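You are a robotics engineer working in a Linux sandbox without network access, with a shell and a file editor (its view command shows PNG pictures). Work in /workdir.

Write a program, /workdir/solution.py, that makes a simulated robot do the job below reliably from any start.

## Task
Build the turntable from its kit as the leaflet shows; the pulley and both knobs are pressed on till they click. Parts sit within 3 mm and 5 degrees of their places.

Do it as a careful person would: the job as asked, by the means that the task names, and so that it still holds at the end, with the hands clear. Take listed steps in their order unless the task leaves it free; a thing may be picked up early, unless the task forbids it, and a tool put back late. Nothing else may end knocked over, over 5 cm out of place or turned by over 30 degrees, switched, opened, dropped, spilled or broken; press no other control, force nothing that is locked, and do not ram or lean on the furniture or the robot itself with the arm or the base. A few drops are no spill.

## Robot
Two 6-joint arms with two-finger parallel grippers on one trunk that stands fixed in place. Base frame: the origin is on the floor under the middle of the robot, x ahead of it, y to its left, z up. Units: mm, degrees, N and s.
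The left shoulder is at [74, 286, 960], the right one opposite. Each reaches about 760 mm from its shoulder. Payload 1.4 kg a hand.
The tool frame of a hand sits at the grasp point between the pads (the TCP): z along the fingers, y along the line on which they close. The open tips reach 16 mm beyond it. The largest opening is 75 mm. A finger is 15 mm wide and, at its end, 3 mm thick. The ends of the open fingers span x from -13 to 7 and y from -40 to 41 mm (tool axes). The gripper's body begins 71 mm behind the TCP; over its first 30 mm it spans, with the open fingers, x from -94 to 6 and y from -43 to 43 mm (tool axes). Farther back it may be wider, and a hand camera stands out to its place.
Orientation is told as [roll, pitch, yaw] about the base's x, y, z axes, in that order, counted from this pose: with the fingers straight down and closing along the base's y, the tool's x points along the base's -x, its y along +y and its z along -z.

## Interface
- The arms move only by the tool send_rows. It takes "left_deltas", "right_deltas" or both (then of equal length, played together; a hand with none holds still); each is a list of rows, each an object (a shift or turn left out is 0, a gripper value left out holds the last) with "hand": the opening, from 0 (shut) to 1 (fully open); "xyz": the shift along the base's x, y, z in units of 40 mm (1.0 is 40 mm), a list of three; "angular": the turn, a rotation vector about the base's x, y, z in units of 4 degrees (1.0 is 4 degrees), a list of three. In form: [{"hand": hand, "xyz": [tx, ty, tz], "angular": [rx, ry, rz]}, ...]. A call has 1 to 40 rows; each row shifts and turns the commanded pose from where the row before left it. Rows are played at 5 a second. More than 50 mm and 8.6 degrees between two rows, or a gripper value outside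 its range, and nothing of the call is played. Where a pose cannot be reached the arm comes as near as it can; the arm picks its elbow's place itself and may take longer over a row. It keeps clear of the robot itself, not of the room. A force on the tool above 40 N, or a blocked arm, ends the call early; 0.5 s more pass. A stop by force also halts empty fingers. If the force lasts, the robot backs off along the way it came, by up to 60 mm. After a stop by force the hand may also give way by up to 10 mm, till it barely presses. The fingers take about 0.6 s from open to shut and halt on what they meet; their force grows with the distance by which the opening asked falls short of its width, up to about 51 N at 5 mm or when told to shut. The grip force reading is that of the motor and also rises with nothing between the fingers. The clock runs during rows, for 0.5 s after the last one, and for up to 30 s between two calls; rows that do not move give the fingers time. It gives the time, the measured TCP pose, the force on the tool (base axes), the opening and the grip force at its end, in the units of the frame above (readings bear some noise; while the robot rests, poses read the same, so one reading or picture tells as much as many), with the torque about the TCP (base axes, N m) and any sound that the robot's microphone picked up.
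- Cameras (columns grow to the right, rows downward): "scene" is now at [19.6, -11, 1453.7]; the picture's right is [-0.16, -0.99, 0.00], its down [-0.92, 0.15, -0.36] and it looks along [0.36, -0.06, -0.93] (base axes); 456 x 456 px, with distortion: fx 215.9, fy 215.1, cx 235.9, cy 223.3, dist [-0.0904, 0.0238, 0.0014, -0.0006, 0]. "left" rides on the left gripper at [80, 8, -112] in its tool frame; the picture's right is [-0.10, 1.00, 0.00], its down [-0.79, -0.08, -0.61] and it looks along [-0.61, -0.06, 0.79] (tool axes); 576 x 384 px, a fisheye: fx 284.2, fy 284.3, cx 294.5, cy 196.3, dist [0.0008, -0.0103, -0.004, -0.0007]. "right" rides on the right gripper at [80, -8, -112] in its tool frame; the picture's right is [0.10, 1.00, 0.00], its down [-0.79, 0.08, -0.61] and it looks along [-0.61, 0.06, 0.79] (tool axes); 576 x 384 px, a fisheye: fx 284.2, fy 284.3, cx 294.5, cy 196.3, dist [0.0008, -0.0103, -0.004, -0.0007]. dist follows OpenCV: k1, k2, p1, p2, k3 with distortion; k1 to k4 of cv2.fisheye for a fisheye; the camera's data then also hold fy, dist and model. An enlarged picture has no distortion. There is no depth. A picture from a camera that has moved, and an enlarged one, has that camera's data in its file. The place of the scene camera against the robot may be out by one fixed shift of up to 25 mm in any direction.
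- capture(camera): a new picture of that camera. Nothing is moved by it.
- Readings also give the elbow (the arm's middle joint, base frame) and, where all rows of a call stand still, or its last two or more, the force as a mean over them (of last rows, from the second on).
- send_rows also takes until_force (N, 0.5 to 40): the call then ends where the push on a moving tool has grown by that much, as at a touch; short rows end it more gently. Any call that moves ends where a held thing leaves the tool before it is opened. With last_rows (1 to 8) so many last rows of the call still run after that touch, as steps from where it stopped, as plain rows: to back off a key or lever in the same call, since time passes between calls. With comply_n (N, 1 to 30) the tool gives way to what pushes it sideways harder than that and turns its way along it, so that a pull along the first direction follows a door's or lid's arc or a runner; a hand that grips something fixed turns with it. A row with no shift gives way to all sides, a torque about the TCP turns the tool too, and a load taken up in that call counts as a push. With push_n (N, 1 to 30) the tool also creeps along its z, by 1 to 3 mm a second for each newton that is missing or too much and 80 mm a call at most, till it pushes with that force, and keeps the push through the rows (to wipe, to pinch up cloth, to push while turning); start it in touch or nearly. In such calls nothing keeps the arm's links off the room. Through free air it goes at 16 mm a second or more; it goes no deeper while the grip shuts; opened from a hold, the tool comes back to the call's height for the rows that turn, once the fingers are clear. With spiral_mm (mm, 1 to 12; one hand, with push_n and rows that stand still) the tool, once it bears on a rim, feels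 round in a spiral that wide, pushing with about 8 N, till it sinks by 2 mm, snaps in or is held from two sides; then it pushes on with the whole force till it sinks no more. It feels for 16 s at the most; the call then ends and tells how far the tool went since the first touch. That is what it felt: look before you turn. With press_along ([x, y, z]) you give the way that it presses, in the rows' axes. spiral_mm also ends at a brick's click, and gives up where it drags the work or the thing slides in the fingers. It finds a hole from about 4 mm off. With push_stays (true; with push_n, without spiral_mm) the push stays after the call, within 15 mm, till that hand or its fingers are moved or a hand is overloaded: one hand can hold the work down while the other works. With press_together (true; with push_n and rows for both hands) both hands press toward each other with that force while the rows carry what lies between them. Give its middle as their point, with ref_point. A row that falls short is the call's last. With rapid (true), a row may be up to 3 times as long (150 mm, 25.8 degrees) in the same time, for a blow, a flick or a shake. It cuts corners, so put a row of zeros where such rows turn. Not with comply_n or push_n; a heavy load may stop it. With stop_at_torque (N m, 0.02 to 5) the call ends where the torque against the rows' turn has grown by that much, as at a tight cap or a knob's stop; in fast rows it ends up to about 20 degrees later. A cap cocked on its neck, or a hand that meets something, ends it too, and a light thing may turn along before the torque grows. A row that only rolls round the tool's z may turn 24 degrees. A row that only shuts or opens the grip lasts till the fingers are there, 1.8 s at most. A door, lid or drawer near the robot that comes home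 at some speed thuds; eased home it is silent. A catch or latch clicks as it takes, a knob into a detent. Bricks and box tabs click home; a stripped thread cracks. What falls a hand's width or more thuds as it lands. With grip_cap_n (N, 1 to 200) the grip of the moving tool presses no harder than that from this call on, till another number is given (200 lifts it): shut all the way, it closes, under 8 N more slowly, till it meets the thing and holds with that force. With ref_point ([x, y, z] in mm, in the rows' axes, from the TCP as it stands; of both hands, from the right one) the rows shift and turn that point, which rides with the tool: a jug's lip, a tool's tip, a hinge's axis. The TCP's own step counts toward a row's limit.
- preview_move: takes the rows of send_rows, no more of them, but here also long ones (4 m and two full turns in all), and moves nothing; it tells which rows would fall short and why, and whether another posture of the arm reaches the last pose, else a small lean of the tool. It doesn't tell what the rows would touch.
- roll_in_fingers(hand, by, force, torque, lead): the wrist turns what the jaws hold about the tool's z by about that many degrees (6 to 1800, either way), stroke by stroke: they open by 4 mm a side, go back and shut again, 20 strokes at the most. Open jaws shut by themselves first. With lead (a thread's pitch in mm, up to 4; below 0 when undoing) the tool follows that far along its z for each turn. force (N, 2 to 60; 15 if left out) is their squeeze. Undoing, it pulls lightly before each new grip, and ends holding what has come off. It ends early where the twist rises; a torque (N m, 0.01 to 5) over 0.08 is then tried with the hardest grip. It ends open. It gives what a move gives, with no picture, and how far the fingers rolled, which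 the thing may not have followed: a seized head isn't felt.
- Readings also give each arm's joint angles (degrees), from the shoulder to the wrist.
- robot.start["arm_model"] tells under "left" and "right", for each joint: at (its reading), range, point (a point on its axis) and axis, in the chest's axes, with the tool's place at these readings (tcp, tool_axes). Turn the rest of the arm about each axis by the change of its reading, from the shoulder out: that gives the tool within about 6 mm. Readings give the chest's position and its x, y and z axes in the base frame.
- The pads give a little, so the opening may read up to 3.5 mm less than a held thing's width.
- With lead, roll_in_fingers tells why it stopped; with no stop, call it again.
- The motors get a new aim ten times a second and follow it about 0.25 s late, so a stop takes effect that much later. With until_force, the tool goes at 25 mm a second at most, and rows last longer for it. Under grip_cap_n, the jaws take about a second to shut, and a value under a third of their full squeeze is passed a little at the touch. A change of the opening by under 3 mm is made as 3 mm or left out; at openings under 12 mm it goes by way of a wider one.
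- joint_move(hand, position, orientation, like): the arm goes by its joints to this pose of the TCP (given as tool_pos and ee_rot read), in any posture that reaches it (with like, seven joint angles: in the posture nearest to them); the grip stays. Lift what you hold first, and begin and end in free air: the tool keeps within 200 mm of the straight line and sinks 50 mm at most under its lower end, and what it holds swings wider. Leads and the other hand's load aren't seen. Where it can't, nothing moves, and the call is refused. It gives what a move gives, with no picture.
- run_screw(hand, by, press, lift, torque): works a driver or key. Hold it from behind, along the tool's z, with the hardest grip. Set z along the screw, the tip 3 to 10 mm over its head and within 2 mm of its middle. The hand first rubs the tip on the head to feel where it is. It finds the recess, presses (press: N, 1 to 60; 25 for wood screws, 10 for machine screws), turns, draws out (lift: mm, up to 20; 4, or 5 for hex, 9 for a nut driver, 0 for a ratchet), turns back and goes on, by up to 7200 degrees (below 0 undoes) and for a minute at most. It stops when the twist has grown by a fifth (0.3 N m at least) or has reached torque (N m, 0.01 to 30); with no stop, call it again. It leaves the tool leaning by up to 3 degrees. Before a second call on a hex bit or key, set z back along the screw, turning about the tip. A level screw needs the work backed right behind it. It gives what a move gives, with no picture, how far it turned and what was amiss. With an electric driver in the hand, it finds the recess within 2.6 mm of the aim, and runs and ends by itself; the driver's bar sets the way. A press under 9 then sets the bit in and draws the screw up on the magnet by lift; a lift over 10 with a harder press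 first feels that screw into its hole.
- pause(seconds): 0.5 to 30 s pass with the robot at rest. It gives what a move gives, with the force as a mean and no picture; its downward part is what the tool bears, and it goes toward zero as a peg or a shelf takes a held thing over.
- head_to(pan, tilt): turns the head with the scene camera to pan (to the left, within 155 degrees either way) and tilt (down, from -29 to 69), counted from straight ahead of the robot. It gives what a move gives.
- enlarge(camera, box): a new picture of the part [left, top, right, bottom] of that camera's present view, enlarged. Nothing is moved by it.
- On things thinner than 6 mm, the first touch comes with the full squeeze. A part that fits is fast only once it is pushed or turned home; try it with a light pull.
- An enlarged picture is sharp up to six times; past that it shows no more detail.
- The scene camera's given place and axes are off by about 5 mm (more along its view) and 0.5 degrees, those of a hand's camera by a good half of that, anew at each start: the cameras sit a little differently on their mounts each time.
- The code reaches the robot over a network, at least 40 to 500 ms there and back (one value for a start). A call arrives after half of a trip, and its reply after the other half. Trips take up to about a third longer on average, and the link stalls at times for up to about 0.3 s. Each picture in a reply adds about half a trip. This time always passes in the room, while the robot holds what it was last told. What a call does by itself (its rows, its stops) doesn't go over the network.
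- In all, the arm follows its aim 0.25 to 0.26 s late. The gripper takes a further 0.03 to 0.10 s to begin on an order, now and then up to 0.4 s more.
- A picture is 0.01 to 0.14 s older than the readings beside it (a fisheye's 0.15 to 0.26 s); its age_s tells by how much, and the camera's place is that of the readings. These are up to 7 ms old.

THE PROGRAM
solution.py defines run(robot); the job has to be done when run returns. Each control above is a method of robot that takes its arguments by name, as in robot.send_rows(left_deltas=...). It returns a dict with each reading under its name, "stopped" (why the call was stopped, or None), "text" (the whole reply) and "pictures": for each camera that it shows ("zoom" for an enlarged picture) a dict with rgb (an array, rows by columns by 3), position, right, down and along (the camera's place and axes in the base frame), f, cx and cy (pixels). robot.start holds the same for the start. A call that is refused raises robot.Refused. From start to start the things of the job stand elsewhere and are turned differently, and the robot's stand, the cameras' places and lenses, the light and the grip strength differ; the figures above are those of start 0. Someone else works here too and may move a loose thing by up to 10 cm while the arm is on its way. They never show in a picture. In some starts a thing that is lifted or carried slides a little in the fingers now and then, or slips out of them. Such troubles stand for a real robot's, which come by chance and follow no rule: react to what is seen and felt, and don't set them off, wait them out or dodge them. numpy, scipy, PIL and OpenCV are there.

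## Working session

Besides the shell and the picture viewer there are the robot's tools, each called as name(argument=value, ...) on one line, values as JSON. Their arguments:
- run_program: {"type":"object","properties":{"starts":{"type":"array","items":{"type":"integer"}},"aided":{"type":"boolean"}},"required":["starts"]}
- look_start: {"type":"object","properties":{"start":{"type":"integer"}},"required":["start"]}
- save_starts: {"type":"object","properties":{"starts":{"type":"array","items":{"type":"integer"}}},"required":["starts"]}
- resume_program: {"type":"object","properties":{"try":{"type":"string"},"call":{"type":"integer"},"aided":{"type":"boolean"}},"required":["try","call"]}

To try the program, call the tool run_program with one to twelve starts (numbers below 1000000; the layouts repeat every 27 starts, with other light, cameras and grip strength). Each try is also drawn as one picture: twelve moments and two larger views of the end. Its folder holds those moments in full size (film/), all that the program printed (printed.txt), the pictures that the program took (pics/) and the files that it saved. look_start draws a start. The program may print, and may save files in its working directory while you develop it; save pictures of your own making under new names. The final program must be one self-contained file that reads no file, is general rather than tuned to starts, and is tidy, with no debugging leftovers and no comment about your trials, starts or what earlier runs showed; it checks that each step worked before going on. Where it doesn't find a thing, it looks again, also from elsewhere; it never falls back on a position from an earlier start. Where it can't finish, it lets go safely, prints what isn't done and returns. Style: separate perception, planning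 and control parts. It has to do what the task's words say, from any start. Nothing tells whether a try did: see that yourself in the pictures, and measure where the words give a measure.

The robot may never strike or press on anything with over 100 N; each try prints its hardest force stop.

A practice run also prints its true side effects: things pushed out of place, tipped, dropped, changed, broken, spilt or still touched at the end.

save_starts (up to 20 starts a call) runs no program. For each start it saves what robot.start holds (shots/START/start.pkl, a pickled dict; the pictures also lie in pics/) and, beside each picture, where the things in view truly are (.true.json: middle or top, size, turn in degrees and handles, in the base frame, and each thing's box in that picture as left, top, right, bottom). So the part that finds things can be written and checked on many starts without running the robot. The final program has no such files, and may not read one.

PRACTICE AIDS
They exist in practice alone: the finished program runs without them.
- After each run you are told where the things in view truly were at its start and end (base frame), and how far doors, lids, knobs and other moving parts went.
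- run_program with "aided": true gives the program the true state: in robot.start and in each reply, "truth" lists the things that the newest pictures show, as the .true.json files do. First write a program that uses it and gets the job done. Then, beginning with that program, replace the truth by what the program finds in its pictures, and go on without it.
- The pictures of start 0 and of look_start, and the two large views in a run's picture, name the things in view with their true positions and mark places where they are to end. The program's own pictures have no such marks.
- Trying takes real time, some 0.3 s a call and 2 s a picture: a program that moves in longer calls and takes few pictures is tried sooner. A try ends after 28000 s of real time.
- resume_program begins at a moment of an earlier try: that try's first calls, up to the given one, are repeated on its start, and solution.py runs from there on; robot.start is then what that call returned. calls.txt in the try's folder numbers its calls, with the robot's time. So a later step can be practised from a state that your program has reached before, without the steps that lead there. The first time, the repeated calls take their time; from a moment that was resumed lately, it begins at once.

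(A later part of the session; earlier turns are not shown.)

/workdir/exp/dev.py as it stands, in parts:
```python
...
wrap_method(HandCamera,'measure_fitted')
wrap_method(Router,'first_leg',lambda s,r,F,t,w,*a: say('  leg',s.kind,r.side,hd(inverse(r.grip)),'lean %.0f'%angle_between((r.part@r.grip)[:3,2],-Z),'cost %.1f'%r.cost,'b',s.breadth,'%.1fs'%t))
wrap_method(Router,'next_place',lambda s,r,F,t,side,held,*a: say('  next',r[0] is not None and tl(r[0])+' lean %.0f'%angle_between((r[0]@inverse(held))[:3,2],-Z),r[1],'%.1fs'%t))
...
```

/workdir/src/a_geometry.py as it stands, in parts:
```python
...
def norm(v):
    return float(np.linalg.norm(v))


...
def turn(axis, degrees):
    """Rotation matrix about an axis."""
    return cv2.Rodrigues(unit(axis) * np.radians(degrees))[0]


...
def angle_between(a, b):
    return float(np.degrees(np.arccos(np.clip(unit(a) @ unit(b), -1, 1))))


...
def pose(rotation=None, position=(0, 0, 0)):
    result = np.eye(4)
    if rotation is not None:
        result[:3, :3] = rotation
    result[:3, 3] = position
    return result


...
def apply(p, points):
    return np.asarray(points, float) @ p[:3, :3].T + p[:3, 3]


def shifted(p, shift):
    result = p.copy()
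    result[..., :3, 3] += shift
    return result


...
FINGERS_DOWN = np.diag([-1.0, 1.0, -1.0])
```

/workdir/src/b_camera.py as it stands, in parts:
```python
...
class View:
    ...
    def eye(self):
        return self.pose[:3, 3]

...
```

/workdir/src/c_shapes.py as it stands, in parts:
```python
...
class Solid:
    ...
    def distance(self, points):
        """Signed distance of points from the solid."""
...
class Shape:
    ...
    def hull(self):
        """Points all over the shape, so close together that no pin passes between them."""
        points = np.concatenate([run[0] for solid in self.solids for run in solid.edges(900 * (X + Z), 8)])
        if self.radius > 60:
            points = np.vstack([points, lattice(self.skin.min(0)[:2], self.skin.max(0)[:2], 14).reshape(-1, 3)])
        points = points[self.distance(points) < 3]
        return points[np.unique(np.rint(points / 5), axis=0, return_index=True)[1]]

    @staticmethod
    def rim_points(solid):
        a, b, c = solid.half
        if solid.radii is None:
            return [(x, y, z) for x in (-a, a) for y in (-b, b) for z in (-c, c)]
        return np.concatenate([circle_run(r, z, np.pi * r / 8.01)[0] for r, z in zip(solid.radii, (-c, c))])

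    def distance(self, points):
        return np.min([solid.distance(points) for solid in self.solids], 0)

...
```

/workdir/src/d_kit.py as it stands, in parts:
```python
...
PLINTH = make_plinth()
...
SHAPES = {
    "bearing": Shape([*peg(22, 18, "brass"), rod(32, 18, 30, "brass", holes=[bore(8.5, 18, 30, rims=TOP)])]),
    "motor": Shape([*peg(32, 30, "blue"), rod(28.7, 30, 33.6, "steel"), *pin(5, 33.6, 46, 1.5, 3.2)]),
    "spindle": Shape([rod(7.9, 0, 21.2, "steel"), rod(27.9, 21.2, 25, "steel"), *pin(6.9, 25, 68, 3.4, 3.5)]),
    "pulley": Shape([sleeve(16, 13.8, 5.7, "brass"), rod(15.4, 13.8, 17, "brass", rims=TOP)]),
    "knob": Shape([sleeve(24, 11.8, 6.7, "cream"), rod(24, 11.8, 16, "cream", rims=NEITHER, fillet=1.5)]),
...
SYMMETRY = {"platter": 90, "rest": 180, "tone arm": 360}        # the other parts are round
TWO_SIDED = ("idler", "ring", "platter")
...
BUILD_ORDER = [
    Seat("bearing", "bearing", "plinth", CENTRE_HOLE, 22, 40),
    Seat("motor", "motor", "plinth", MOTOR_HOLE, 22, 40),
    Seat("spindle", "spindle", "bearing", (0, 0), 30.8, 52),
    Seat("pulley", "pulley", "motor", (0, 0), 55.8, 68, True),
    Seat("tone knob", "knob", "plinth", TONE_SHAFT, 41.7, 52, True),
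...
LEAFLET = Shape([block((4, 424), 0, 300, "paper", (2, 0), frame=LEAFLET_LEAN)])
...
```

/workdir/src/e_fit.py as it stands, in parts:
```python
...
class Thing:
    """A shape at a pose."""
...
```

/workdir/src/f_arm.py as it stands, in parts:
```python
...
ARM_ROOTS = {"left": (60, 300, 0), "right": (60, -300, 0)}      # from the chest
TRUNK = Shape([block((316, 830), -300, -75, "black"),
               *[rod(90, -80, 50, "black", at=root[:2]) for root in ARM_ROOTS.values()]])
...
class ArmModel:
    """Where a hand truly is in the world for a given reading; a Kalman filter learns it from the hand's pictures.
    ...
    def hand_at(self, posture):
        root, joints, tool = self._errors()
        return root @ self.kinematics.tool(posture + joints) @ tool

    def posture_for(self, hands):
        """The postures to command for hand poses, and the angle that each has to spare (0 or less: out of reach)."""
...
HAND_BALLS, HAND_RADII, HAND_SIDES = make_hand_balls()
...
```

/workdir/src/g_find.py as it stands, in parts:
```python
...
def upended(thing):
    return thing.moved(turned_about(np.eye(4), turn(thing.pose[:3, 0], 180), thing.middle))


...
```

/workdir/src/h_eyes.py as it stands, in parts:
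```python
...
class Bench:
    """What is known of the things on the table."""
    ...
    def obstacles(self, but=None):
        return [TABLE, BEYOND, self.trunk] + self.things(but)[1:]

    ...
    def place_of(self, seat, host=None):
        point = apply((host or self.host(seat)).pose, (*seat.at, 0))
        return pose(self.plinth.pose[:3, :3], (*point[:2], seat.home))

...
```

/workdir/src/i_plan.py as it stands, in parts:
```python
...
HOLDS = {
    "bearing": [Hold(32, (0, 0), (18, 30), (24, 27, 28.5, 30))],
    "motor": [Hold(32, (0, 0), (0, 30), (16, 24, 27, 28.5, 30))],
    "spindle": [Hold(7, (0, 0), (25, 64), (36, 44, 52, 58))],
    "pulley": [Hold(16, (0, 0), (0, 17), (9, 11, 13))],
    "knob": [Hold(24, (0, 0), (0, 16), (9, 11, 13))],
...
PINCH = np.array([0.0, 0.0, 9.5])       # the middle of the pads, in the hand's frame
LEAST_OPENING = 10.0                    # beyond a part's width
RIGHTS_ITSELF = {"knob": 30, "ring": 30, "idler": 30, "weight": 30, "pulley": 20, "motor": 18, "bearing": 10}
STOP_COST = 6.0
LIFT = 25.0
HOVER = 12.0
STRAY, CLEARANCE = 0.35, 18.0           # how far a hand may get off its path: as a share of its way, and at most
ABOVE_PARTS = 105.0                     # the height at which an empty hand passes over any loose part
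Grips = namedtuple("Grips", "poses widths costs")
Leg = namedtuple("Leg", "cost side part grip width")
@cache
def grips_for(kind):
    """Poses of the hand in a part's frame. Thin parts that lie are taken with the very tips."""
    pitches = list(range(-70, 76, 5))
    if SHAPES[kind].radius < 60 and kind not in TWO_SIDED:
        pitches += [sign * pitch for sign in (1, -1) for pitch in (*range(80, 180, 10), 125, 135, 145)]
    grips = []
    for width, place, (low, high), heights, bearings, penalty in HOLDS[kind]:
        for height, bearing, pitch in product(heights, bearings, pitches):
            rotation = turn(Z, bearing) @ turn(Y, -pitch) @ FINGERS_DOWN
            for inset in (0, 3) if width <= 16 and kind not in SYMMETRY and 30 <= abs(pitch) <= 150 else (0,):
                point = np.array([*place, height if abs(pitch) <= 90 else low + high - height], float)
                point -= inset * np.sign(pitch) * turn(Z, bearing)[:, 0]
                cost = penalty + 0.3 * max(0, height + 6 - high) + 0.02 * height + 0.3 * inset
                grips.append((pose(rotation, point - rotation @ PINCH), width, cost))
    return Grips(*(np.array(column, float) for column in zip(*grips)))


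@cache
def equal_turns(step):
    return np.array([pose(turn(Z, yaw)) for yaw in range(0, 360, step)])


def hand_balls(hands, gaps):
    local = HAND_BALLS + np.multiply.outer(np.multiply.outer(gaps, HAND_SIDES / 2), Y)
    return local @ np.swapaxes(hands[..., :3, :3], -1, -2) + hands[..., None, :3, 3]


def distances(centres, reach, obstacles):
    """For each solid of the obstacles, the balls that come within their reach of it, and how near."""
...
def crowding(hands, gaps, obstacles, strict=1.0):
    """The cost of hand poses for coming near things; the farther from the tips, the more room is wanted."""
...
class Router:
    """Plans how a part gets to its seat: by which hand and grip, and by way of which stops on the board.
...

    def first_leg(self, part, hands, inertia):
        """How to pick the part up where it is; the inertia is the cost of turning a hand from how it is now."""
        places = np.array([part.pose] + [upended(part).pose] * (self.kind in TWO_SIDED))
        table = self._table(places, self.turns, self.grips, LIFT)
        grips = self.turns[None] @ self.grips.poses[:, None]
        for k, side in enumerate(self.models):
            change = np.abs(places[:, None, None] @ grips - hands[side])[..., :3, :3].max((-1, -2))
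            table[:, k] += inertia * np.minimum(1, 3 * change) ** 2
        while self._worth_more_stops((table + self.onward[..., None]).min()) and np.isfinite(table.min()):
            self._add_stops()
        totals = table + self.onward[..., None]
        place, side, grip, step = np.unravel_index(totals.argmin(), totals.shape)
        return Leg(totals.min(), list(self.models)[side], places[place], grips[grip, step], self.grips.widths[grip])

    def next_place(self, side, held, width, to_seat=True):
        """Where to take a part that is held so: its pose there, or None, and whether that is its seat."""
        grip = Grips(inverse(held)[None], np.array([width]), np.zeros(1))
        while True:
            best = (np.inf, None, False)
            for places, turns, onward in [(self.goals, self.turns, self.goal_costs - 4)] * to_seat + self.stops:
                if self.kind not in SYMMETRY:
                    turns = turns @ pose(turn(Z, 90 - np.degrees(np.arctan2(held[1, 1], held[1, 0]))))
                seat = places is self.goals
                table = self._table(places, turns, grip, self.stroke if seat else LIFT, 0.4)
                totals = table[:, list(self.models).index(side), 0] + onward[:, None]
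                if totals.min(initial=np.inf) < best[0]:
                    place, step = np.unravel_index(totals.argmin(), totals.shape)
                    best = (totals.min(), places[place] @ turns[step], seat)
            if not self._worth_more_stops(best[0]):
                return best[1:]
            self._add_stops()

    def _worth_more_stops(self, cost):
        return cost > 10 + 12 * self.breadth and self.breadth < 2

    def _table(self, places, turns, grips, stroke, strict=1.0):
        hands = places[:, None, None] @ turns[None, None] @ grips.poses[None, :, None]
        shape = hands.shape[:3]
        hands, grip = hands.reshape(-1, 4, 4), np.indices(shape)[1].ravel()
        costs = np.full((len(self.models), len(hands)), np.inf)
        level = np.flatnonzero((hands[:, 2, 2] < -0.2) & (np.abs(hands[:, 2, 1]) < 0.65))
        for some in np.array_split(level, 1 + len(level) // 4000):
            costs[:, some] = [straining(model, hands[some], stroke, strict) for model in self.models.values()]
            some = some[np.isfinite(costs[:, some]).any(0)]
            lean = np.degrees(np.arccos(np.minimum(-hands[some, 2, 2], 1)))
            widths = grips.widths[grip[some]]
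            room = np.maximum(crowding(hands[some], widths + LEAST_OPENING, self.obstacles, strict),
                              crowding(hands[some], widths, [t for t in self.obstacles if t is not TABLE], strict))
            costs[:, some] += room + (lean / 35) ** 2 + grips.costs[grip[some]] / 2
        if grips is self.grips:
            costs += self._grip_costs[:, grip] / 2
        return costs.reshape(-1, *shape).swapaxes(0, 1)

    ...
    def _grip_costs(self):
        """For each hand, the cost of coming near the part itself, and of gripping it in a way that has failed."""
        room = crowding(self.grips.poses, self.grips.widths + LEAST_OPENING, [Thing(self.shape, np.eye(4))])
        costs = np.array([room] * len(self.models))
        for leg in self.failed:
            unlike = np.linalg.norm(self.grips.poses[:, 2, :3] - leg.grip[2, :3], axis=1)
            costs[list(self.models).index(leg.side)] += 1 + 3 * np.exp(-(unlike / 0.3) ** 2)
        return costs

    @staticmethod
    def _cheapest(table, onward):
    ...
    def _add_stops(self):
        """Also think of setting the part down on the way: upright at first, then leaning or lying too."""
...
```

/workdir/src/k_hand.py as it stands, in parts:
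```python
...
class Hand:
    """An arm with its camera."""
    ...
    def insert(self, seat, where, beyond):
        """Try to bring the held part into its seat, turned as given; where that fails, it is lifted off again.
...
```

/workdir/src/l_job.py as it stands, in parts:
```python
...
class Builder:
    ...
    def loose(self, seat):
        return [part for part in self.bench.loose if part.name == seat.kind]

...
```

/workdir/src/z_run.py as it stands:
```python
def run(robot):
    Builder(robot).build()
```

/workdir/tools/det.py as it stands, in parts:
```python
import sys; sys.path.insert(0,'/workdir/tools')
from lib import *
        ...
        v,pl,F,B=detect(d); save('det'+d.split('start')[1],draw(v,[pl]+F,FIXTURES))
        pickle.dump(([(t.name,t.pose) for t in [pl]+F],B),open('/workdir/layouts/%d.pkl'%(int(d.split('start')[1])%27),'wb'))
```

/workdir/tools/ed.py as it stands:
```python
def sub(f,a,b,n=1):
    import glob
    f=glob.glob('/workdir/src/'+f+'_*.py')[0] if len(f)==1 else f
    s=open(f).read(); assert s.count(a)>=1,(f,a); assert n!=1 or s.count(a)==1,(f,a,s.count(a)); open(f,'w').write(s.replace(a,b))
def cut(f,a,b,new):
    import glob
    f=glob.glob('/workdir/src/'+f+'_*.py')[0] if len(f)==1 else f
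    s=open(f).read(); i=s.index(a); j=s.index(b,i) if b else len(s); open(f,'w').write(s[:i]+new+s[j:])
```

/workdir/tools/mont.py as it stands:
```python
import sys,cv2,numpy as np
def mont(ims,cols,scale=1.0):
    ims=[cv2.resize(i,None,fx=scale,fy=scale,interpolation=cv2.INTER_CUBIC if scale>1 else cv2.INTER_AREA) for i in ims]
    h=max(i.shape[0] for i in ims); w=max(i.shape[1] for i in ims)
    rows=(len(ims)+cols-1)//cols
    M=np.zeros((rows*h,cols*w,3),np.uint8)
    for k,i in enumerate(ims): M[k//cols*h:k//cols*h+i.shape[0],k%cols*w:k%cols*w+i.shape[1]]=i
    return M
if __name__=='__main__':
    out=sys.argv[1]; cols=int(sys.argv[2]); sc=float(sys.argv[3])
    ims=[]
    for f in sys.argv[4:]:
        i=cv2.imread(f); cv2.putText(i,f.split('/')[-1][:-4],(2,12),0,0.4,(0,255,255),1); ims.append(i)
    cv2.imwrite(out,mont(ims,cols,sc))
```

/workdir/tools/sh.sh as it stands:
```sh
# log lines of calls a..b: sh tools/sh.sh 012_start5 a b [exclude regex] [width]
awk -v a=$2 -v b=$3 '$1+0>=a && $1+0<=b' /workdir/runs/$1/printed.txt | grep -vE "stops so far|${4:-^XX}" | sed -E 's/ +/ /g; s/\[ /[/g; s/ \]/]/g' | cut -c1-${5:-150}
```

```bash
cd /workdir && sh tools/sh.sh 019_start79 10 16 "" 900 | cut -c60-; sh tools/sh.sh 019_start79 170 190 "loc #" 900 | cut -c1-700; cat > tools/scene.py <<'EOF'
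import sys; sys.path.insert(0,'/workdir/tools')
from lib import *
def scene(run,fit,B=None):
    """bench from the things and others of a locate fit"""
    log,F=pickle.load(open(f'/workdir/runs/{run}/log.pkl','rb'))
    f=[f for f in F if f['what']=='locate' and f['n']<=fit][-1]
    b=Bench(); fitted=[]
    for n,p in f['things']:
        if n=='plinth': b.plinth=Thing(PLINTH,p,n)
        elif n in SHAPES: fitted.append(Thing(SHAPES[n],p,n))
    for s,t in zip(BUILD_ORDER,fitted): b.fitted[s.label]=t
    for n,p in f['others']:
        if n=='leaflet': b.leaflet=Thing(LEAFLET,p,n)
        else: b.loose.append(Thing(SHAPES[n],p,n))
    if B is None: B=pickle.load(open('/workdir/layouts/%d.pkl'%(int(run.split('start')[1])%27),'rb'))[1]
    b.trunk=Thing(TRUNK,pose(None,(0,0,960)-B),'trunk')
    M={h:ArmModel(np.add((0,0,960),r)) for h,r in ARM_ROOTS.items()}
    for m in M.values(): m.base=pose(None,-B)
    H={h:m.hand_at(Hand.PARKED*(np.sign(ARM_ROOTS[h][1]),1,1,1,1,np.sign(ARM_ROOTS[h][1]))) for h,m in M.items()}
    return b,M,H,BUILD_ORDER[len(fitted)]
def options(b,M,p,n=8,opening=10):
    G=grips_for(p.name); hands=(p.pose@equal_turns(5)[None]@G.poses[:,None]).reshape(-1,4,4); gi=np.repeat(np.arange(len(G.poses)),72)
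    ok=(hands[:,2,2]<0); hands,gi=hands[ok],gi[ok]
    for side,m in M.items():
        sp=m.posture_for(hands)[1]; sp2=m.posture_for(shifted(hands,25*Z))[1]; k=np.flatnonzero(sp>-0.01)
        if not len(k): print(side,'none'); continue
        O=b.obstacles(p); room=np.full((len(O),len(k)),30.)
        for j,o in enumerate(O):
            for rows,balls,d in distances(hand_balls(hands[k],G.widths[gi[k]]+opening),HAND_RADII+30,[o]): np.minimum.at(room[j],rows,d-HAND_RADII[balls])
        r=room.min(0); merit=np.minimum(r,sp[k]*1.0)
        for i in np.argsort(-merit)[:n]:
            h=hands[k[i]]; print(side,'spare %.1f/%.1f room %.1f'%(sp[k[i]],sp2[k[i]],r[i]),O[room[:,i].argmin()].name,'lean %.0f'%angle_between(h[:3,2],-Z),'roll %.0f'%np.degrees(np.arcsin(h[2,1])),m.posture_for(h)[0].round(0))
if __name__=='__main__':
    b,M,H,seat=scene(sys.argv[1],int(sys.argv[2])); p=[p for p in b.loose if p.name==seat.kind][0]; print(seat.label,p.pose[:3,3],p.pose[:3,2],p.bottom); options(b,M,p,5)
EOF
python3 tools/scene.py 019_start53 209; python3 tools/scene.py 019_start79 100
```

```text
 8] t0 0.86; platter [-90 300 7] t0 0.83; tone arm [111 -338 13] t0 0.73; rest [15 -270 34] t1 0.75; idler [-188 -156 6] t3 0.76; knob [-137 -207 8] t0 0.76; spindle [-140 -426 34] t1 0.71; knob [-71 -197 8] t1 0.71; weight [-173 -333 14] t1 0.69; motor [152 -193 23] t1 0.66; pillar [-46 -276 37] t0 0.63; ring [-200 -246 3] t27 0.80; bearing [-181 35 17] t22 0.58; pulley [-210 -218 -1] t89 0.53 MISSING []
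 173 316 track True #253 0.71,0.68/216 [-201.6 -218. -1.] t89.1 free [-202.2 -218.1 -2.4] t89.0
 173 316 kinds pulley 0.51 bearing 0.09
 173 316 inspect True #169 0.35,0.71,0.55,0.56,0.45,0.45,0.25,0.27,0.45,0.45,0.45,0.44,0.12,0.12,0.13,0.13,0.17,0.18,0.37,0.37,0.18,0.34,0.10,0.14,0.11,0.13,0.56,0.56,0.56,0.55,0.56,0.55,0.14,0.14,0.15,0.15,0.16,0.39,0.42,0.43,0.42,0.43,0.09,0.11,0.13,0.14,0.45,0.44,0.22,0.23,0.25,0.25,0.24,0.27,0.27,0.28,0.29,0.29,0.26,0.27,0.15,0.15,0.23,0.25,0.28,0.23,0.26,0.26,0.15,0.15,0.23,0.27,0.29,0.29,0.11,0.12,0.14,0.14,0.18,0.20,0.25,0.26,0.70,0.71,0.71,0.68/216 pulley [-201.6 -218. -1.] t89.1
 173 316 leg pulley left [-8.5 -0. 12.6] ax[70. 0.] lean 159 cost inf b 2 0.1s
 173 316 SETBACK the pulley can't be gripped where it seems to be
 188 338 survey True 16s [-20. -0. 0.] t0.0 -90.0 mat [100 324 8] t0 0.91; platter [-90 300 7] t0 0.88; tone arm [111 -338 13] t1 0.78; ring [-200 -246 3] t26 0.85; knob [-137 -207 8] t0 0.81; idler [-188 -156 6] t3 0.81; knob [-71 -197 8] t1 0.80; rest [15 -270 34] t1 0.74; weight [-173 -333 14] t1 0.74; pillar [-46 -276 37] t0 0.70; pulley [-210 -218 -1] t90 0.59 MISSING []
 188 338 leg pulley left [-8.5 -0. 12.6] ax[70. 0.] lean 160 cost inf b 0 0.1s
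 188 338 SETBACK the pulley can't be gripped where it seems to beTraceback (most recent call last):
  File "/workdir/tools/scene.py", line 34, in <module>
    b,M,H,seat=scene(sys.argv[1],int(sys.argv[2])); p=[p for p in b.loose if p.name==seat.kind][0]; print(seat.label,p.pose[:3,3],p.pose[:3,2],p.bottom); options(b,M,p,5)
               ~~~~~^^^^^^^^^^^^^^^^^^^^^^^^^^^^^^
  File "/workdir/tools/scene.py", line 15, in scene
    if B is None: B=pickle.load(open('/workdir/layouts/%d.pkl'%(int(run.split('start')[1])%27),'rb'))[1]
                                ~~~~^^^^^^^^^^^^^^^^^^^^^^^^^^^^^^^^^^^^^^^^^^^^^^^^^^^^^^^^^^^^^^^^
FileNotFoundError: [Errno 2] No such file or directory: '/workdir/layouts/26.pkl'
Traceback (most recent call last):
  File "/workdir/tools/scene.py", line 34, in <module>
    b,M,H,seat=scene(sys.argv[1],int(sys.argv[2])); p=[p for p in b.loose if p.name==seat.kind][0]; print(seat.label,p.pose[:3,3],p.pose[:3,2],p.bottom); options(b,M,p,5)
               ~~~~~^^^^^^^^^^^^^^^^^^^^^^^^^^^^^^
  File "/workdir/tools/scene.py", line 15, in scene
    if B is None: B=pickle.load(open('/workdir/layouts/%d.pkl'%(int(run.split('start')[1])%27),'rb'))[1]
                                ~~~~^^^^^^^^^^^^^^^^^^^^^^^^^^^^^^^^^^^^^^^^^^^^^^^^^^^^^^^^^^^^^^^^
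FileNotFoundError: [Errno 2] No such file or directory: '/workdir/layouts/25.pkl'
```

```bash
cd /workdir && python3 - <<'EOF'
exec(open('tools/ed.py').read())
sub('tools/scene.py',"    if B is None: B=pickle","    B=B or {24:(535,50,759),25:(485,50,759),26:(535,100,759)}.get(int(run.split('start')[1])%27); B=B and np.array(B)\n    if B is None: B=pickle")
EOF
python3 tools/scene.py 019_start53 209; python3 tools/scene.py 019_start79 100
```

```text
spindle [-31.9   34.97  30.8 ] [0. 0. 1.] 30.8
left spare 31.3/32.2 room 28.1 bearing lean 70 roll 0 [-34.  29. 129. -39.  46. -22.]
left spare 28.3/29.2 room 28.1 bearing lean 70 roll 0 [-33.  28. 132. -44.  40. -18.]
left spare 34.4/35.4 room 28.1 bearing lean 70 roll 0 [-36.  30. 126. -33.  51. -27.]
left spare 30.8/31.7 room 28.1 bearing lean 70 roll 0 [-35.  29. 129. -39.  46. -22.]
left spare 29.1/27.8 room 27.9 bearing lean 25 roll 0 [-19.  36.  87.  35. -11.  24.]
right spare 31.7/31.4 room 28.1 bearing lean 70 roll 0 [ 52.  49.  93. -29. -30.  12.]
right spare 30.5/30.2 room 28.1 bearing lean 70 roll 0 [ 53.  50.  90. -25. -35.  15.]
right spare 29.0/28.6 room 28.1 bearing lean 70 roll 0 [ 54.  52.  86. -21. -41.  18.]
right spare 28.6/28.3 room 28.1 bearing lean 70 roll 0 [ 54.  52.  85. -21. -41.  18.]
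right spare 30.1/29.8 room 28.1 bearing lean 70 roll 0 [ 53.  51.  89. -25. -35.  15.]
motor [ 63.27 109.35  42.75] [0. 0. 1.] 42.70693495353428
left spare 24.8/23.5 room 23.2 plinth lean 25 roll -0 [-17.  44.  76.  37.   9. -21.]
left spare 28.1/27.0 room 22.6 plinth lean 30 roll -0 [-18.  40.  84.  27.  11. -20.]
left spare 24.8/23.6 room 22.3 plinth lean 25 roll -0 [-17.  45.  76.  36.   9. -21.]
left spare 24.4/23.0 room 22.2 plinth lean 25 roll -0 [-18.  45.  75.  38.  11. -26.]
left spare 28.2/27.0 room 22.1 plinth lean 30 roll -0 [-18.  41.  84.  27.  11. -20.]
right spare 15.0/14.0 room 15.1 plinth lean 55 roll -0 [ 48.  65.  51.  12. -23.  17.]
right spare 15.0/14.1 room 14.8 plinth lean 55 roll -0 [ 48.  65.  51.  12. -23.  17.]
right spare 15.1/14.1 room 14.6 plinth lean 55 roll -0 [ 48.  65.  51.  12. -23.  17.]
right spare 15.2/14.3 room 13.4 plinth lean 55 roll -0 [ 48.  66.  52.  11. -23.  17.]
right spare 16.5/15.6 room 13.1 plinth lean 55 roll -0 [ 47.  64.  55.   9. -18.  13.]
```

```bash
cd /workdir && python3 - <<'EOF'
exec(open('tools/ed.py').read())
sub('tools/scene.py',"def scene(run,fit,B=None):","def scene(run,fit,label,B=None):")
sub('tools/scene.py',"    return b,M,H,BUILD_ORDER[len(fitted)]","""    for s in BUILD_ORDER[len(fitted):]:
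        if s.label==label: return b,M,H,s
        b.loose.remove([p for p in b.loose if p.name==s.kind][0]); b.fitted[s.label]=Thing(SHAPES[s.kind],b.place_of(s),s.kind)""")
sub('tools/scene.py',"int(sys.argv[2]))","int(sys.argv[2]),sys.argv[3])")
EOF
python3 tools/scene.py 019_start53 209 pulley; python3 tools/scene.py 019_start79 100 pulley
```

```text
pulley [ 137.32 -100.98    0.29] [-0.04  0.    1.  ] -0.02565570295461639
left spare 0.0/0.0 room 3.8 table and board lean 37 roll -0 [-30.  86.  14.  48.  20. -29.]
left spare 0.0/0.0 room 3.3 plinth lean 32 roll 1 [-27.  85.  14.  49.   2.  -1.]
left spare 0.0/0.0 room 2.8 plinth lean 32 roll 1 [-26.  85.  14.  49.  -1.   4.]
left spare 0.0/0.0 room 2.5 plinth lean 32 roll 1 [-26.  85.  14.  49.  -4.   9.]
left spare 0.0/0.0 room 2.3 plinth lean 32 roll 1 [-25.  85.  14.  50.  -7.  13.]
right spare 0.0/0.0 room 5.2 table and board lean 5 roll -2 [ 29.  84.  14.  78.   3. -66.]
right spare 0.0/0.0 room 5.6 table and board lean 2 roll -2 [ 28.  85.  14.  79.  -1. -27.]
right spare 0.0/0.0 room 5.6 table and board lean 2 roll -2 [ 28.  85.  14.  79.  -1. -32.]
right spare 0.0/0.0 room 5.6 table and board lean 2 roll -2 [ 29.  85.  14.  79.  -1. -36.]
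right spare 0.0/0.0 room 5.6 table and board lean 2 roll -2 [ 29.  85.  14.  79.  -1. -41.]
pulley [-201.71 -217.72   -0.94] [-1.   -0.03  0.01] -8.937706188372324
left spare 9.4/9.4 room 0.5 ring lean 10 roll 10 [-69.  53.  77.  41.  -4. 109.]
left spare 9.8/9.8 room 0.5 ring lean 5 roll 5 [-70.  58.  67.  51.  -2. 108.]
left spare 12.9/12.9 room 0.5 ring lean 14 roll 10 [-73.  52.  81.  35.   7. 105.]
left spare 13.4/13.4 room 0.4 ring lean 9 roll -0 [-74.  61.  63.  54.   9. 105.]
left spare 13.1/13.1 room 0.4 ring lean 11 roll 5 [-73.  56.  73.  44.   8. 105.]
right spare 38.7/40.0 room -0.5 ring lean 15 roll -15 [ 35.  30. 121.  38. -12.  34.]
right spare 39.6/40.9 room -0.5 ring lean 15 roll -15 [ 35.  30. 120.  38. -12.  34.]
right spare 39.1/40.4 room -0.6 ring lean 15 roll -15 [ 35.  30. 121.  38. -12.  34.]
right spare 41.7/41.2 room -0.8 table and board lean 20 roll -20 [ 37.  33. 118.  42. -16.  37.]
right spare 41.5/41.0 room -0.8 table and board lean 20 roll -20 [ 37.  33. 117.  42. -16.  37.]
```

```bash
cd /workdir && cat > /tmp/t.py <<'EOF'
import sys; sys.path.insert(0,'/workdir/tools')
from scene import *
b,M,H,seat=scene('019_start53',209,'pulley'); p=[p for p in b.loose if p.name=='pulley'][0]; p.pose=pose(None,(137,-101,0)); O=b.obstacles(p)
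for tilt in (0,10,-10,20,-20,30,-30,40,-40,50,-50):
  for height in (13,15,17):
    P=list(product(range(0,360,4),np.arange(-20,62,2.))); hs=[]
    for be,pi in P:
        R=turn(Z,be)@turn(X,tilt)@turn(Y,-pi)@FINGERS_DOWN
        hs.append(p.pose@pose(R,(height+8*abs(np.sin(np.radians(tilt))))*Z-R@PINCH))
    hs=np.array(hs); out=''
    for side,m in M.items():
        sp=m.posture_for(hs)[1]; k=np.flatnonzero(sp>2.5)
        if not len(k): continue
        room=np.full((len(O),len(k)),30.); mar=1.4+0.04*np.linalg.norm(HAND_BALLS-(0,0,15),axis=1)
        for j,o in enumerate(O):
            for rows,balls,d in distances(hand_balls(hs[k],np.full(len(k),26.)),HAND_RADII+30,[o]): np.minimum.at(room[j],rows,(d-HAND_RADII[balls])/mar[balls])
        r=room.min(0); i=r.argmax(); out+=' | %s %s sp %.1f room %.2f %s'%(side,P[k[i]],sp[k[i]],r[i],O[room[:,i].argmin()].name[:7])
    print(tilt,height,out.replace('np.float64',''))
EOF
python3 /tmp/t.py
```

```text
0 13  | left (324, (46.0)) sp 2.8 room -1.90 plinth | right (56, (52.0)) sp 4.4 room -1.08 plinth
0 15  | left (324, (46.0)) sp 2.6 room -1.65 plinth | right (60, (54.0)) sp 3.6 room -0.85 plinth
0 17  | left (324, (46.0)) sp 2.5 room -1.40 plinth | right (28, (46.0)) sp 5.5 room -0.41 plinth
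10 13  | left (304, (46.0)) sp 3.8 room -1.97 plinth | right (28, (46.0)) sp 4.2 room 0.25 plinth
10 15  | left (336, (46.0)) sp 3.0 room -1.73 plinth | right (28, (46.0)) sp 4.2 room 0.73 plinth
10 17  | left (304, (46.0)) sp 3.7 room -1.48 plinth | right (28, (46.0)) sp 4.1 room 0.84 plinth
-10 13  | left (0, (46.0)) sp 5.8 room -1.97 plinth | right (64, (50.0)) sp 6.7 room -1.29 plinth
-10 15  | left (0, (46.0)) sp 5.8 room -1.73 plinth | right (68, (52.0)) sp 6.0 room -1.17 plinth
-10 17  | left (0, (46.0)) sp 5.7 room -1.48 plinth | right (68, (52.0)) sp 5.9 room -0.90 plinth
20 13  | left (288, (42.0)) sp 3.7 room -1.39 plinth | right (24, (46.0)) sp 6.4 room 0.12 plinth
20 15  | left (284, (44.0)) sp 4.0 room -1.26 plinth | right (24, (46.0)) sp 6.4 room 0.21 plinth
20 17  | left (284, (44.0)) sp 4.0 room -1.01 plinth | right (28, (48.0)) sp 7.7 room 0.42 holders
-20 13  | left (4, (40.0)) sp 3.5 room -0.65 plinth | right (72, (42.0)) sp 4.5 room -1.39 plinth
-20 15  | left (4, (40.0)) sp 3.4 room -0.18 plinth | right (76, (44.0)) sp 4.7 room -0.95 plinth
-20 17  | left (4, (40.0)) sp 3.2 room 0.26 plinth | right (80, (46.0)) sp 2.7 room -0.77 plinth
30 13  | left (272, (30.0)) sp 2.8 room -1.10 plinth | right (24, (46.0)) sp 6.2 room 0.29 holders
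30 15  | left (268, (32.0)) sp 3.6 room -0.82 plinth | right (24, (46.0)) sp 6.2 room 0.54 holders
30 17  | left (268, (32.0)) sp 3.4 room -0.44 plinth | right (24, (46.0)) sp 6.2 room 0.79 holders
-30 13  | left (356, (38.0)) sp 6.2 room -0.09 plinth | right (96, (50.0)) sp 5.7 room -0.77 plinth
-30 15  | left (356, (38.0)) sp 6.1 room 0.16 plinth | right (96, (54.0)) sp 4.9 room -0.37 plinth
-30 17  | left (356, (38.0)) sp 6.1 room 0.41 plinth | right (96, (56.0)) sp 4.2 room -0.05 plinth
40 13  | left (248, (42.0)) sp 4.8 room -1.33 plinth | right (12, (38.0)) sp 2.5 room 0.68 table a
40 15  | left (252, (48.0)) sp 6.4 room -1.19 plinth | right (12, (38.0)) sp 2.6 room 1.01 plinth
40 17  | left (240, (30.0)) sp 4.2 room -0.77 plinth | right (12, (38.0)) sp 2.6 room 1.15 plinth
-40 13  | left (352, (36.0)) sp 2.9 room -0.22 plinth | right (108, (50.0)) sp 4.4 room -0.95 plinth
-40 15  | left (352, (36.0)) sp 2.9 room 0.02 plinth | right (104, (56.0)) sp 6.7 room -0.91 pillar
-40 17  | left (352, (36.0)) sp 2.9 room 0.27 plinth | right (124, (26.0)) sp 3.2 room -0.76 plinth
50 13  | left (244, (50.0)) sp 5.6 room -2.49 plinth | right (4, (32.0)) sp 5.7 room 0.76 pillar
50 15  | left (244, (50.0)) sp 5.6 room -2.21 plinth | right (8, (34.0)) sp 3.3 room 0.85 pillar
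50 17  | left (244, (50.0)) sp 5.7 room -1.64 plinth | right (8, (34.0)) sp 3.4 room 1.03 pillar
-50 13  | left (356, (32.0)) sp 5.3 room -0.77 plinth | right (112, (56.0)) sp 5.0 room -2.36 plinth
-50 15  | left (352, (34.0)) sp 2.6 room -0.43 plinth | right (104, (52.0)) sp 17.1 room -2.21 plinth
-50 17  | left (352, (34.0)) sp 2.7 room -0.18 plinth | right (112, (50.0)) sp 11.9 room -1.64 plinth
```

```bash
cd /workdir && cat > /tmp/e.py <<'EOF'
exec(open('tools/ed.py').read())
cut('i','@cache\ndef grips_for','@cache\ndef equal_turns','''@cache
def grips_for(kind, skew=0, shy=0):
    """Poses of the hand in a part's frame. Thin parts that lie are taken with the very tips.

    Makeshift grips close askew to the part by some degrees, or stay some millimetres shy of the full depth.
    """
    pitches = list(range(-70, 76, 5))
    if SHAPES[kind].radius < 60 and kind not in TWO_SIDED:
        pitches += [sign * pitch for sign in (1, -1) for pitch in (*range(80, 180, 10), 125, 135, 145)]
    grips = []
    for width, place, (low, high), heights, bearings, penalty in HOLDS[kind]:
        for height, bearing, pitch in product(heights, bearings, pitches):
            rotation = turn(Z, bearing) @ turn(X, skew) @ turn(Y, -pitch) @ FINGERS_DOWN
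            for inset in (0, 3) if width <= 16 and kind not in SYMMETRY and 30 <= abs(pitch) <= 150 else (0,):
                point = np.array([*place, height if abs(pitch) <= 90 else low + high - height], float)
                point -= inset * np.sign(pitch) * turn(Z, bearing)[:, 0] + shy * rotation[:, 2]
                cost = penalty + 0.3 * max(0, height + 6 - high) + 0.02 * height + 0.3 * inset
                grips.append((pose(rotation, point - rotation @ PINCH), width, cost + abs(skew) + shy * (3 + 3 * inset)))
    poses, widths, costs = (np.array(column, float) for column in zip(*grips))
    return Grips(poses, widths, costs + crowding(poses, widths + LEAST_OPENING, [Thing(SHAPES[kind], np.eye(4))]))


''')
cut('i','    def first_leg','    def next_place','''    def first_leg(self, part, hands, inertia):
        """How to pick the part up where it is; the inertia is the cost of turning a hand from how it is now."""
        places = np.array([part.pose] + [upended(part).pose] * (self.kind in TWO_SIDED))
        ways = [(self.grips, self._table(places, self.turns, self.grips, LIFT))]
        if ways[0][1].min() > AWKWARD:
            makeshifts = [grips_for(self.kind, skew, shy) for skew in range(-30, 31, 6) for shy in (0, 2, 4)]
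            ways = [(grips, self._table(places, self.turns, grips, LIFT, LAX)) for grips in makeshifts]
        easiest = np.min([table for _, table in ways], (0, 1, -1))
        while self._worth_more_stops((easiest + self.onward).min()) and np.isfinite(easiest.min()):
            self._add_stops()
        return min((self._best_leg(places, *way, hands, inertia) for way in ways), key=lambda leg: leg.cost)

''')
sub('i','''    def _worth_more_stops(self''','''    def _best_leg(self, places, grips, table, hands, inertia):
        poses, totals = self.turns[None] @ grips.poses[:, None], table + self.onward[..., None]
        for k, side in enumerate(self.models):
            change = np.abs(places[:, None, None] @ poses - hands[side])[..., :3, :3].max((-1, -2))
            totals[:, k] += inertia * np.minimum(1, 3 * change) ** 2
        place, side, grip, step = np.unravel_index(totals.argmin(), totals.shape)
        return Leg(totals.min(), list(self.models)[side], places[place], poses[grip, step], grips.widths[grip])

    def _worth_more_stops(self''')
sub('i','self.stroke if seat else LIFT, 0.4)','self.stroke if seat else LIFT, LAX)')
sub('i','''crowding(hands[some], widths + LEAST_OPENING, self.obstacles, strict),''','''crowding(hands[some], widths + LEAST_OPENING * (1 + strict) / 2, self.obstacles, strict),''')
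cut('i','        if grips is self.grips:','    @staticmethod\n    def _cheapest','''        for leg in self.failed:
            unlike = np.linalg.norm(grips.poses[grip, 2, :3] - leg.grip[2, :3], axis=1)
            costs[list(self.models).index(leg.side)] += 0.5 + 1.5 * np.exp(-(unlike / 0.3) ** 2)
        return costs.reshape(-1, *shape).swapaxes(0, 1)

''')
sub('i','STOP_COST = 6.0\n','''STOP_COST = 6.0
AWKWARD = 25.0                          # the cost of a grip from which on makeshift ones are thought of
LAX = 0.4                               # the share of the usual room that will do where there is little choice
''')
EOF
python3 /tmp/e.py && cat > /tmp/t.py <<'EOF'
import sys; sys.path.insert(0,'/workdir/tools')
from scene import *
for run,n in (('019_start53',209),('019_start79',100)):
  b,M,H,seat=scene(run,n,'pulley'); p=[p for p in b.loose if p.name=='pulley'][0]; p0=p.pose
  for d in ((0,0,0),(3,2,0),(-3,-2,0),(6,4,0)) if n==209 else ((0,0,0),(0,-2,0)):
    p.pose=shifted(pose(None,(137,-101,0)) if n==209 else p0,np.array(d,float)); O=b.obstacles(p); t=time.time()
    if d==(0,0,0): R=Router(seat.kind,b.place_of(seat),seat.entry-seat.home+12,M,O)
    leg=R.first_leg(p,H,0.6); h=leg.part@leg.grip
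    room=[(round(float((o.distance(hand_balls(h[None],np.array([leg.width+7]))[0])-HAND_RADII).min()),1),o.name) for o in O]
    print(run,d,'%.1fs'%(time.time()-t),'cost %.1f'%leg.cost,leg.side,'pinch',apply(leg.grip,PINCH),'skew %.0f'%np.degrees(np.arcsin(leg.grip[2,1])),'lean %.0f'%angle_between(h[:3,2],-Z),M[leg.side].posture_for(h)[1].round(1),sorted(room)[:3])
EOF
python3 /tmp/t.py
```

```text
019_start53 (0, 0, 0) 23.7s cost 54.4 right pinch [-4.75 -3.42 15.77] skew 12 lean 46 3.9 [(1.4, 'plinth'), (3.8, 'table and board'), (9.7, 'holders')]
019_start53 (3, 2, 0) 2.4s cost inf left pinch [0. 0. 9.] skew -30 lean 73 -48.9 [(-71.7, 'whatever stands further back'), (-51.2, 'table and board'), (-15.6, 'leaflet')]
019_start53 (-3, -2, 0) 2.7s cost 33.6 right pinch [-2.16 -1.92 15.77] skew 12 lean 46 4.4 [(1.4, 'plinth'), (3.8, 'table and board'), (9.7, 'holders')]
019_start53 (6, 4, 0) 2.4s cost inf left pinch [0. 0. 9.] skew -30 lean 73 -48.9 [(-73.4, 'whatever stands further back'), (-51.2, 'table and board'), (-17.4, 'leaflet')]
019_start79 (0, 0, 0) 26.5s cost 20.6 left pinch [-2.95 -0.52 13.  ] skew 0 lean 10 9.4 [(1.8, 'table and board'), (1.9, 'ring'), (15.7, 'trunk')]
019_start79 (0, -2, 0) 2.6s cost 29.6 left pinch [-2.95 -0.52 13.  ] skew 12 lean 10 19.6 [(0.9, 'ring'), (1.7, 'table and board'), (8.8, 'trunk')]
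```

```bash
cd /workdir && cat > /tmp/t2.py <<'EOF'
import sys; sys.path.insert(0,'/workdir/tools')
from scene import *
b,M,H,seat=scene('019_start53',209,'pulley'); p=[p for p in b.loose if p.name=='pulley'][0]; p.pose=pose(None,(137,-101,0)); O=b.obstacles(p); m=M['right']
mar=1.4+0.04*np.linalg.norm(HAND_BALLS-(0,0,15),axis=1)
for tilt in (24,30,36,42,48):
  for pi in (-20,-10,0,10,20,30,40):
    P=list(range(-120,60,3)); hs=[]
    for be in P:
        R=turn(Z,be)@turn(X,tilt)@turn(Y,-pi)@FINGERS_DOWN
        hs.append(p.pose@pose(R,19*Z-R@PINCH))
    hs=np.array(hs); sp=m.posture_for(hs)[1]; k=np.flatnonzero(sp>2)
    if not len(k): continue
    C=hand_balls(hs[k],np.full(len(k),25.)); D=np.array([o.distance(C.reshape(-1,3)).reshape(C.shape[:2])-HAND_RADII for o in O]); T=D[0].min(-1); D[0]=99
    i=(D/mar).min((0,2)).argmax(); j,ball=np.unravel_index((D[:,i]/mar).argmin(),D[:,i].shape)
    print(tilt,pi,'bearing',P[k[i]],'sp %.1f'%sp[k[i]],'roll %.0f'%m.posture_for(hs[k[i]])[0][5],'room %.1f'%D[j,i,ball],O[j].name,HAND_BALLS[ball].round(),'table %.1f'%T[i],'own %.1f'%(p.distance(C[i])-HAND_RADII).min())
EOF
python3 /tmp/t2.py
```

```text
24 40 bearing 9 sp 2.6 roll 26 room -0.3 plinth [  90.   -9. -125.] table 4.5 own 0.3
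30 -20 bearing -87 sp 3.6 roll 105 room -4.3 plinth [-34. -14. -46.] table 4.1 own -0.1
30 -10 bearing -93 sp 2.2 roll 113 room -4.9 plinth [-22. -10. -33.] table 4.7 own 0.1
30 30 bearing -24 sp 3.8 roll 55 room -2.0 plinth [  1. -14. -46.] table 3.8 own -0.8
30 40 bearing 12 sp 4.1 roll 26 room 1.8 plinth [  90.   -9. -125.] table 3.5 own -1.1
36 -20 bearing -78 sp 6.6 roll 95 room -3.7 plinth [  2. -10. -33.] table 3.2 own -1.4
36 -10 bearing -72 sp 4.4 roll 92 room -4.4 plinth [  2. -10. -33.] table 3.8 own -1.2
36 0 bearing -66 sp 3.6 roll 88 room -5.4 plinth [  2. -10. -33.] table 4.6 own -1.3
36 10 bearing -54 sp 2.7 roll 79 room -5.1 plinth [  2. -10. -33.] table 3.9 own -1.2
36 20 bearing -36 sp 5.9 roll 65 room -3.6 plinth [  1. -14. -46.] table 3.3 own -1.5
36 30 bearing -9 sp 5.5 roll 44 room -2.8 plinth [  1. -14. -46.] table 2.9 own -2.2
36 40 bearing 12 sp 6.9 roll 30 room 2.3 plinth [  90.   -9. -125.] table 2.7 own -2.6
42 -20 bearing -81 sp 15.2 roll 98 room -8.7 plinth [  1. -14. -46.] table 2.5 own -2.8
42 -10 bearing -69 sp 12.0 roll 89 room -6.9 plinth [  1. -14. -46.] table 3.1 own -2.6
42 0 bearing -60 sp 11.5 roll 83 room -6.4 plinth [  1. -14. -46.] table 3.8 own -2.7
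42 10 bearing -36 sp 2.3 roll 64 room -7.1 plinth [  1. -14. -46.] table 3.1 own -2.5
42 20 bearing -21 sp 5.2 roll 54 room -5.2 plinth [  1. -14. -46.] table 2.6 own -2.9
42 30 bearing -3 sp 5.5 roll 42 room 1.3 plinth [  0. -15. -60.] table 2.3 own -3.7
42 40 bearing 15 sp 4.6 roll 32 room 6.2 plinth [  90.    9. -125.] table 2.1 own -4.1
48 -20 bearing -63 sp 7.5 roll 82 room -15.1 pillar [-78.   0. -76.] table 2.0 own -4.1
48 -10 bearing -54 sp 7.4 roll 76 room -15.8 pillar [-78. -26. -76.] table 2.5 own -4.0
48 0 bearing -42 sp 5.6 roll 68 room -13.1 pillar [-78. -26. -76.] table 3.1 own -4.1
48 10 bearing -30 sp 6.6 roll 61 room -5.4 plinth [  1. -14. -46.] table 2.5 own -4.0
48 20 bearing -15 sp 5.8 roll 52 room -2.8 pillar [-78. -26. -76.] table 2.1 own -4.2
48 30 bearing 0 sp 6.1 roll 43 room 3.7 pillar [-78. -26. -76.] table 1.7 own -5.1
48 40 bearing 15 sp 6.0 roll 36 room 6.9 plinth [  90.    9. -125.] table 1.6 own -4.9
```

```bash
cd /workdir && cp bak/src_019/i_plan.py src/i_plan.py && cat src/a_geometry.py | sed -n 1,107p
```

```text
import re
from collections import namedtuple
from functools import cache, cached_property
from itertools import chain, product

import cv2
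import numpy as np
from scipy.spatial import ConvexHull
from scipy.spatial.transform import Rotation

# ============================================================================
# Geometry. A pose is a 4 x 4 matrix; lengths are in mm.
# ============================================================================

X, Y, Z = np.eye(3)


def unit(v):
    v = np.asarray(v, float)
    return v / np.maximum(np.linalg.norm(v, axis=-1, keepdims=True), 1e-12)


def norm(v):
    return float(np.linalg.norm(v))


def best_of(entries):
    """The entry whose first item is the greatest."""
    return max(entries, key=lambda entry: entry[0])


def turn(axis, degrees):
    """Rotation matrix about an axis."""
    return cv2.Rodrigues(unit(axis) * np.radians(degrees))[0]


def turn_by(vector):
    """Rotation matrix of a rotation vector (radians)."""
    return cv2.Rodrigues(np.asarray(vector, float))[0]


def turn_vector(rotation):
    return Rotation.from_matrix(rotation).as_rotvec()


def angle_of(rotation):
    return float(np.degrees(np.arccos(np.clip((np.trace(rotation[:3, :3]) - 1) / 2, -1, 1))))


def angle_between(a, b):
    return float(np.degrees(np.arccos(np.clip(unit(a) @ unit(b), -1, 1))))


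def align(a, b):
    """The least rotation that takes direction a to direction b."""
    axis = np.cross(unit(a), unit(b))
    if norm(axis) < 1e-9:
        axis = np.cross(a, X if abs(unit(a)[0]) < 0.9 else Y)
    return turn(axis, angle_between(a, b))


def pose(rotation=None, position=(0, 0, 0)):
    result = np.eye(4)
    if rotation is not None:
        result[:3, :3] = rotation
    result[:3, 3] = position
    return result


def inverse(p):
    result = np.zeros_like(p)
    result[..., :3, :3] = np.swapaxes(p[..., :3, :3], -1, -2)
    result[..., :3, 3] = -(result[..., :3, :3] @ p[..., :3, 3:])[..., 0]
    result[..., 3, 3] = 1
    return result


def apply(p, points):
    return np.asarray(points, float) @ p[:3, :3].T + p[:3, 3]


def shifted(p, shift):
    result = p.copy()
    result[..., :3, 3] += shift
    return result


def turned_about(p, rotation, point):
    """Pose p after a rotation about a point."""
    return pose(rotation, point - rotation @ point) @ p


def between(a, b, share):
    """The pose that lies the given share of the way from a to b."""
    rotation = turn_by(turn_vector(b[:3, :3] @ a[:3, :3].T) * share) @ a[:3, :3]
    return pose(rotation, a[:3, 3] + (b[:3, 3] - a[:3, 3]) * share)


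def yaw_of(p):
    return float(np.degrees(np.arctan2(p[1, 0], p[0, 0])))


def wrap(degrees, period=360):
    return (degrees + period / 2) % period - period / 2


FINGERS_DOWN = np.diag([-1.0, 1.0, -1.0])
```

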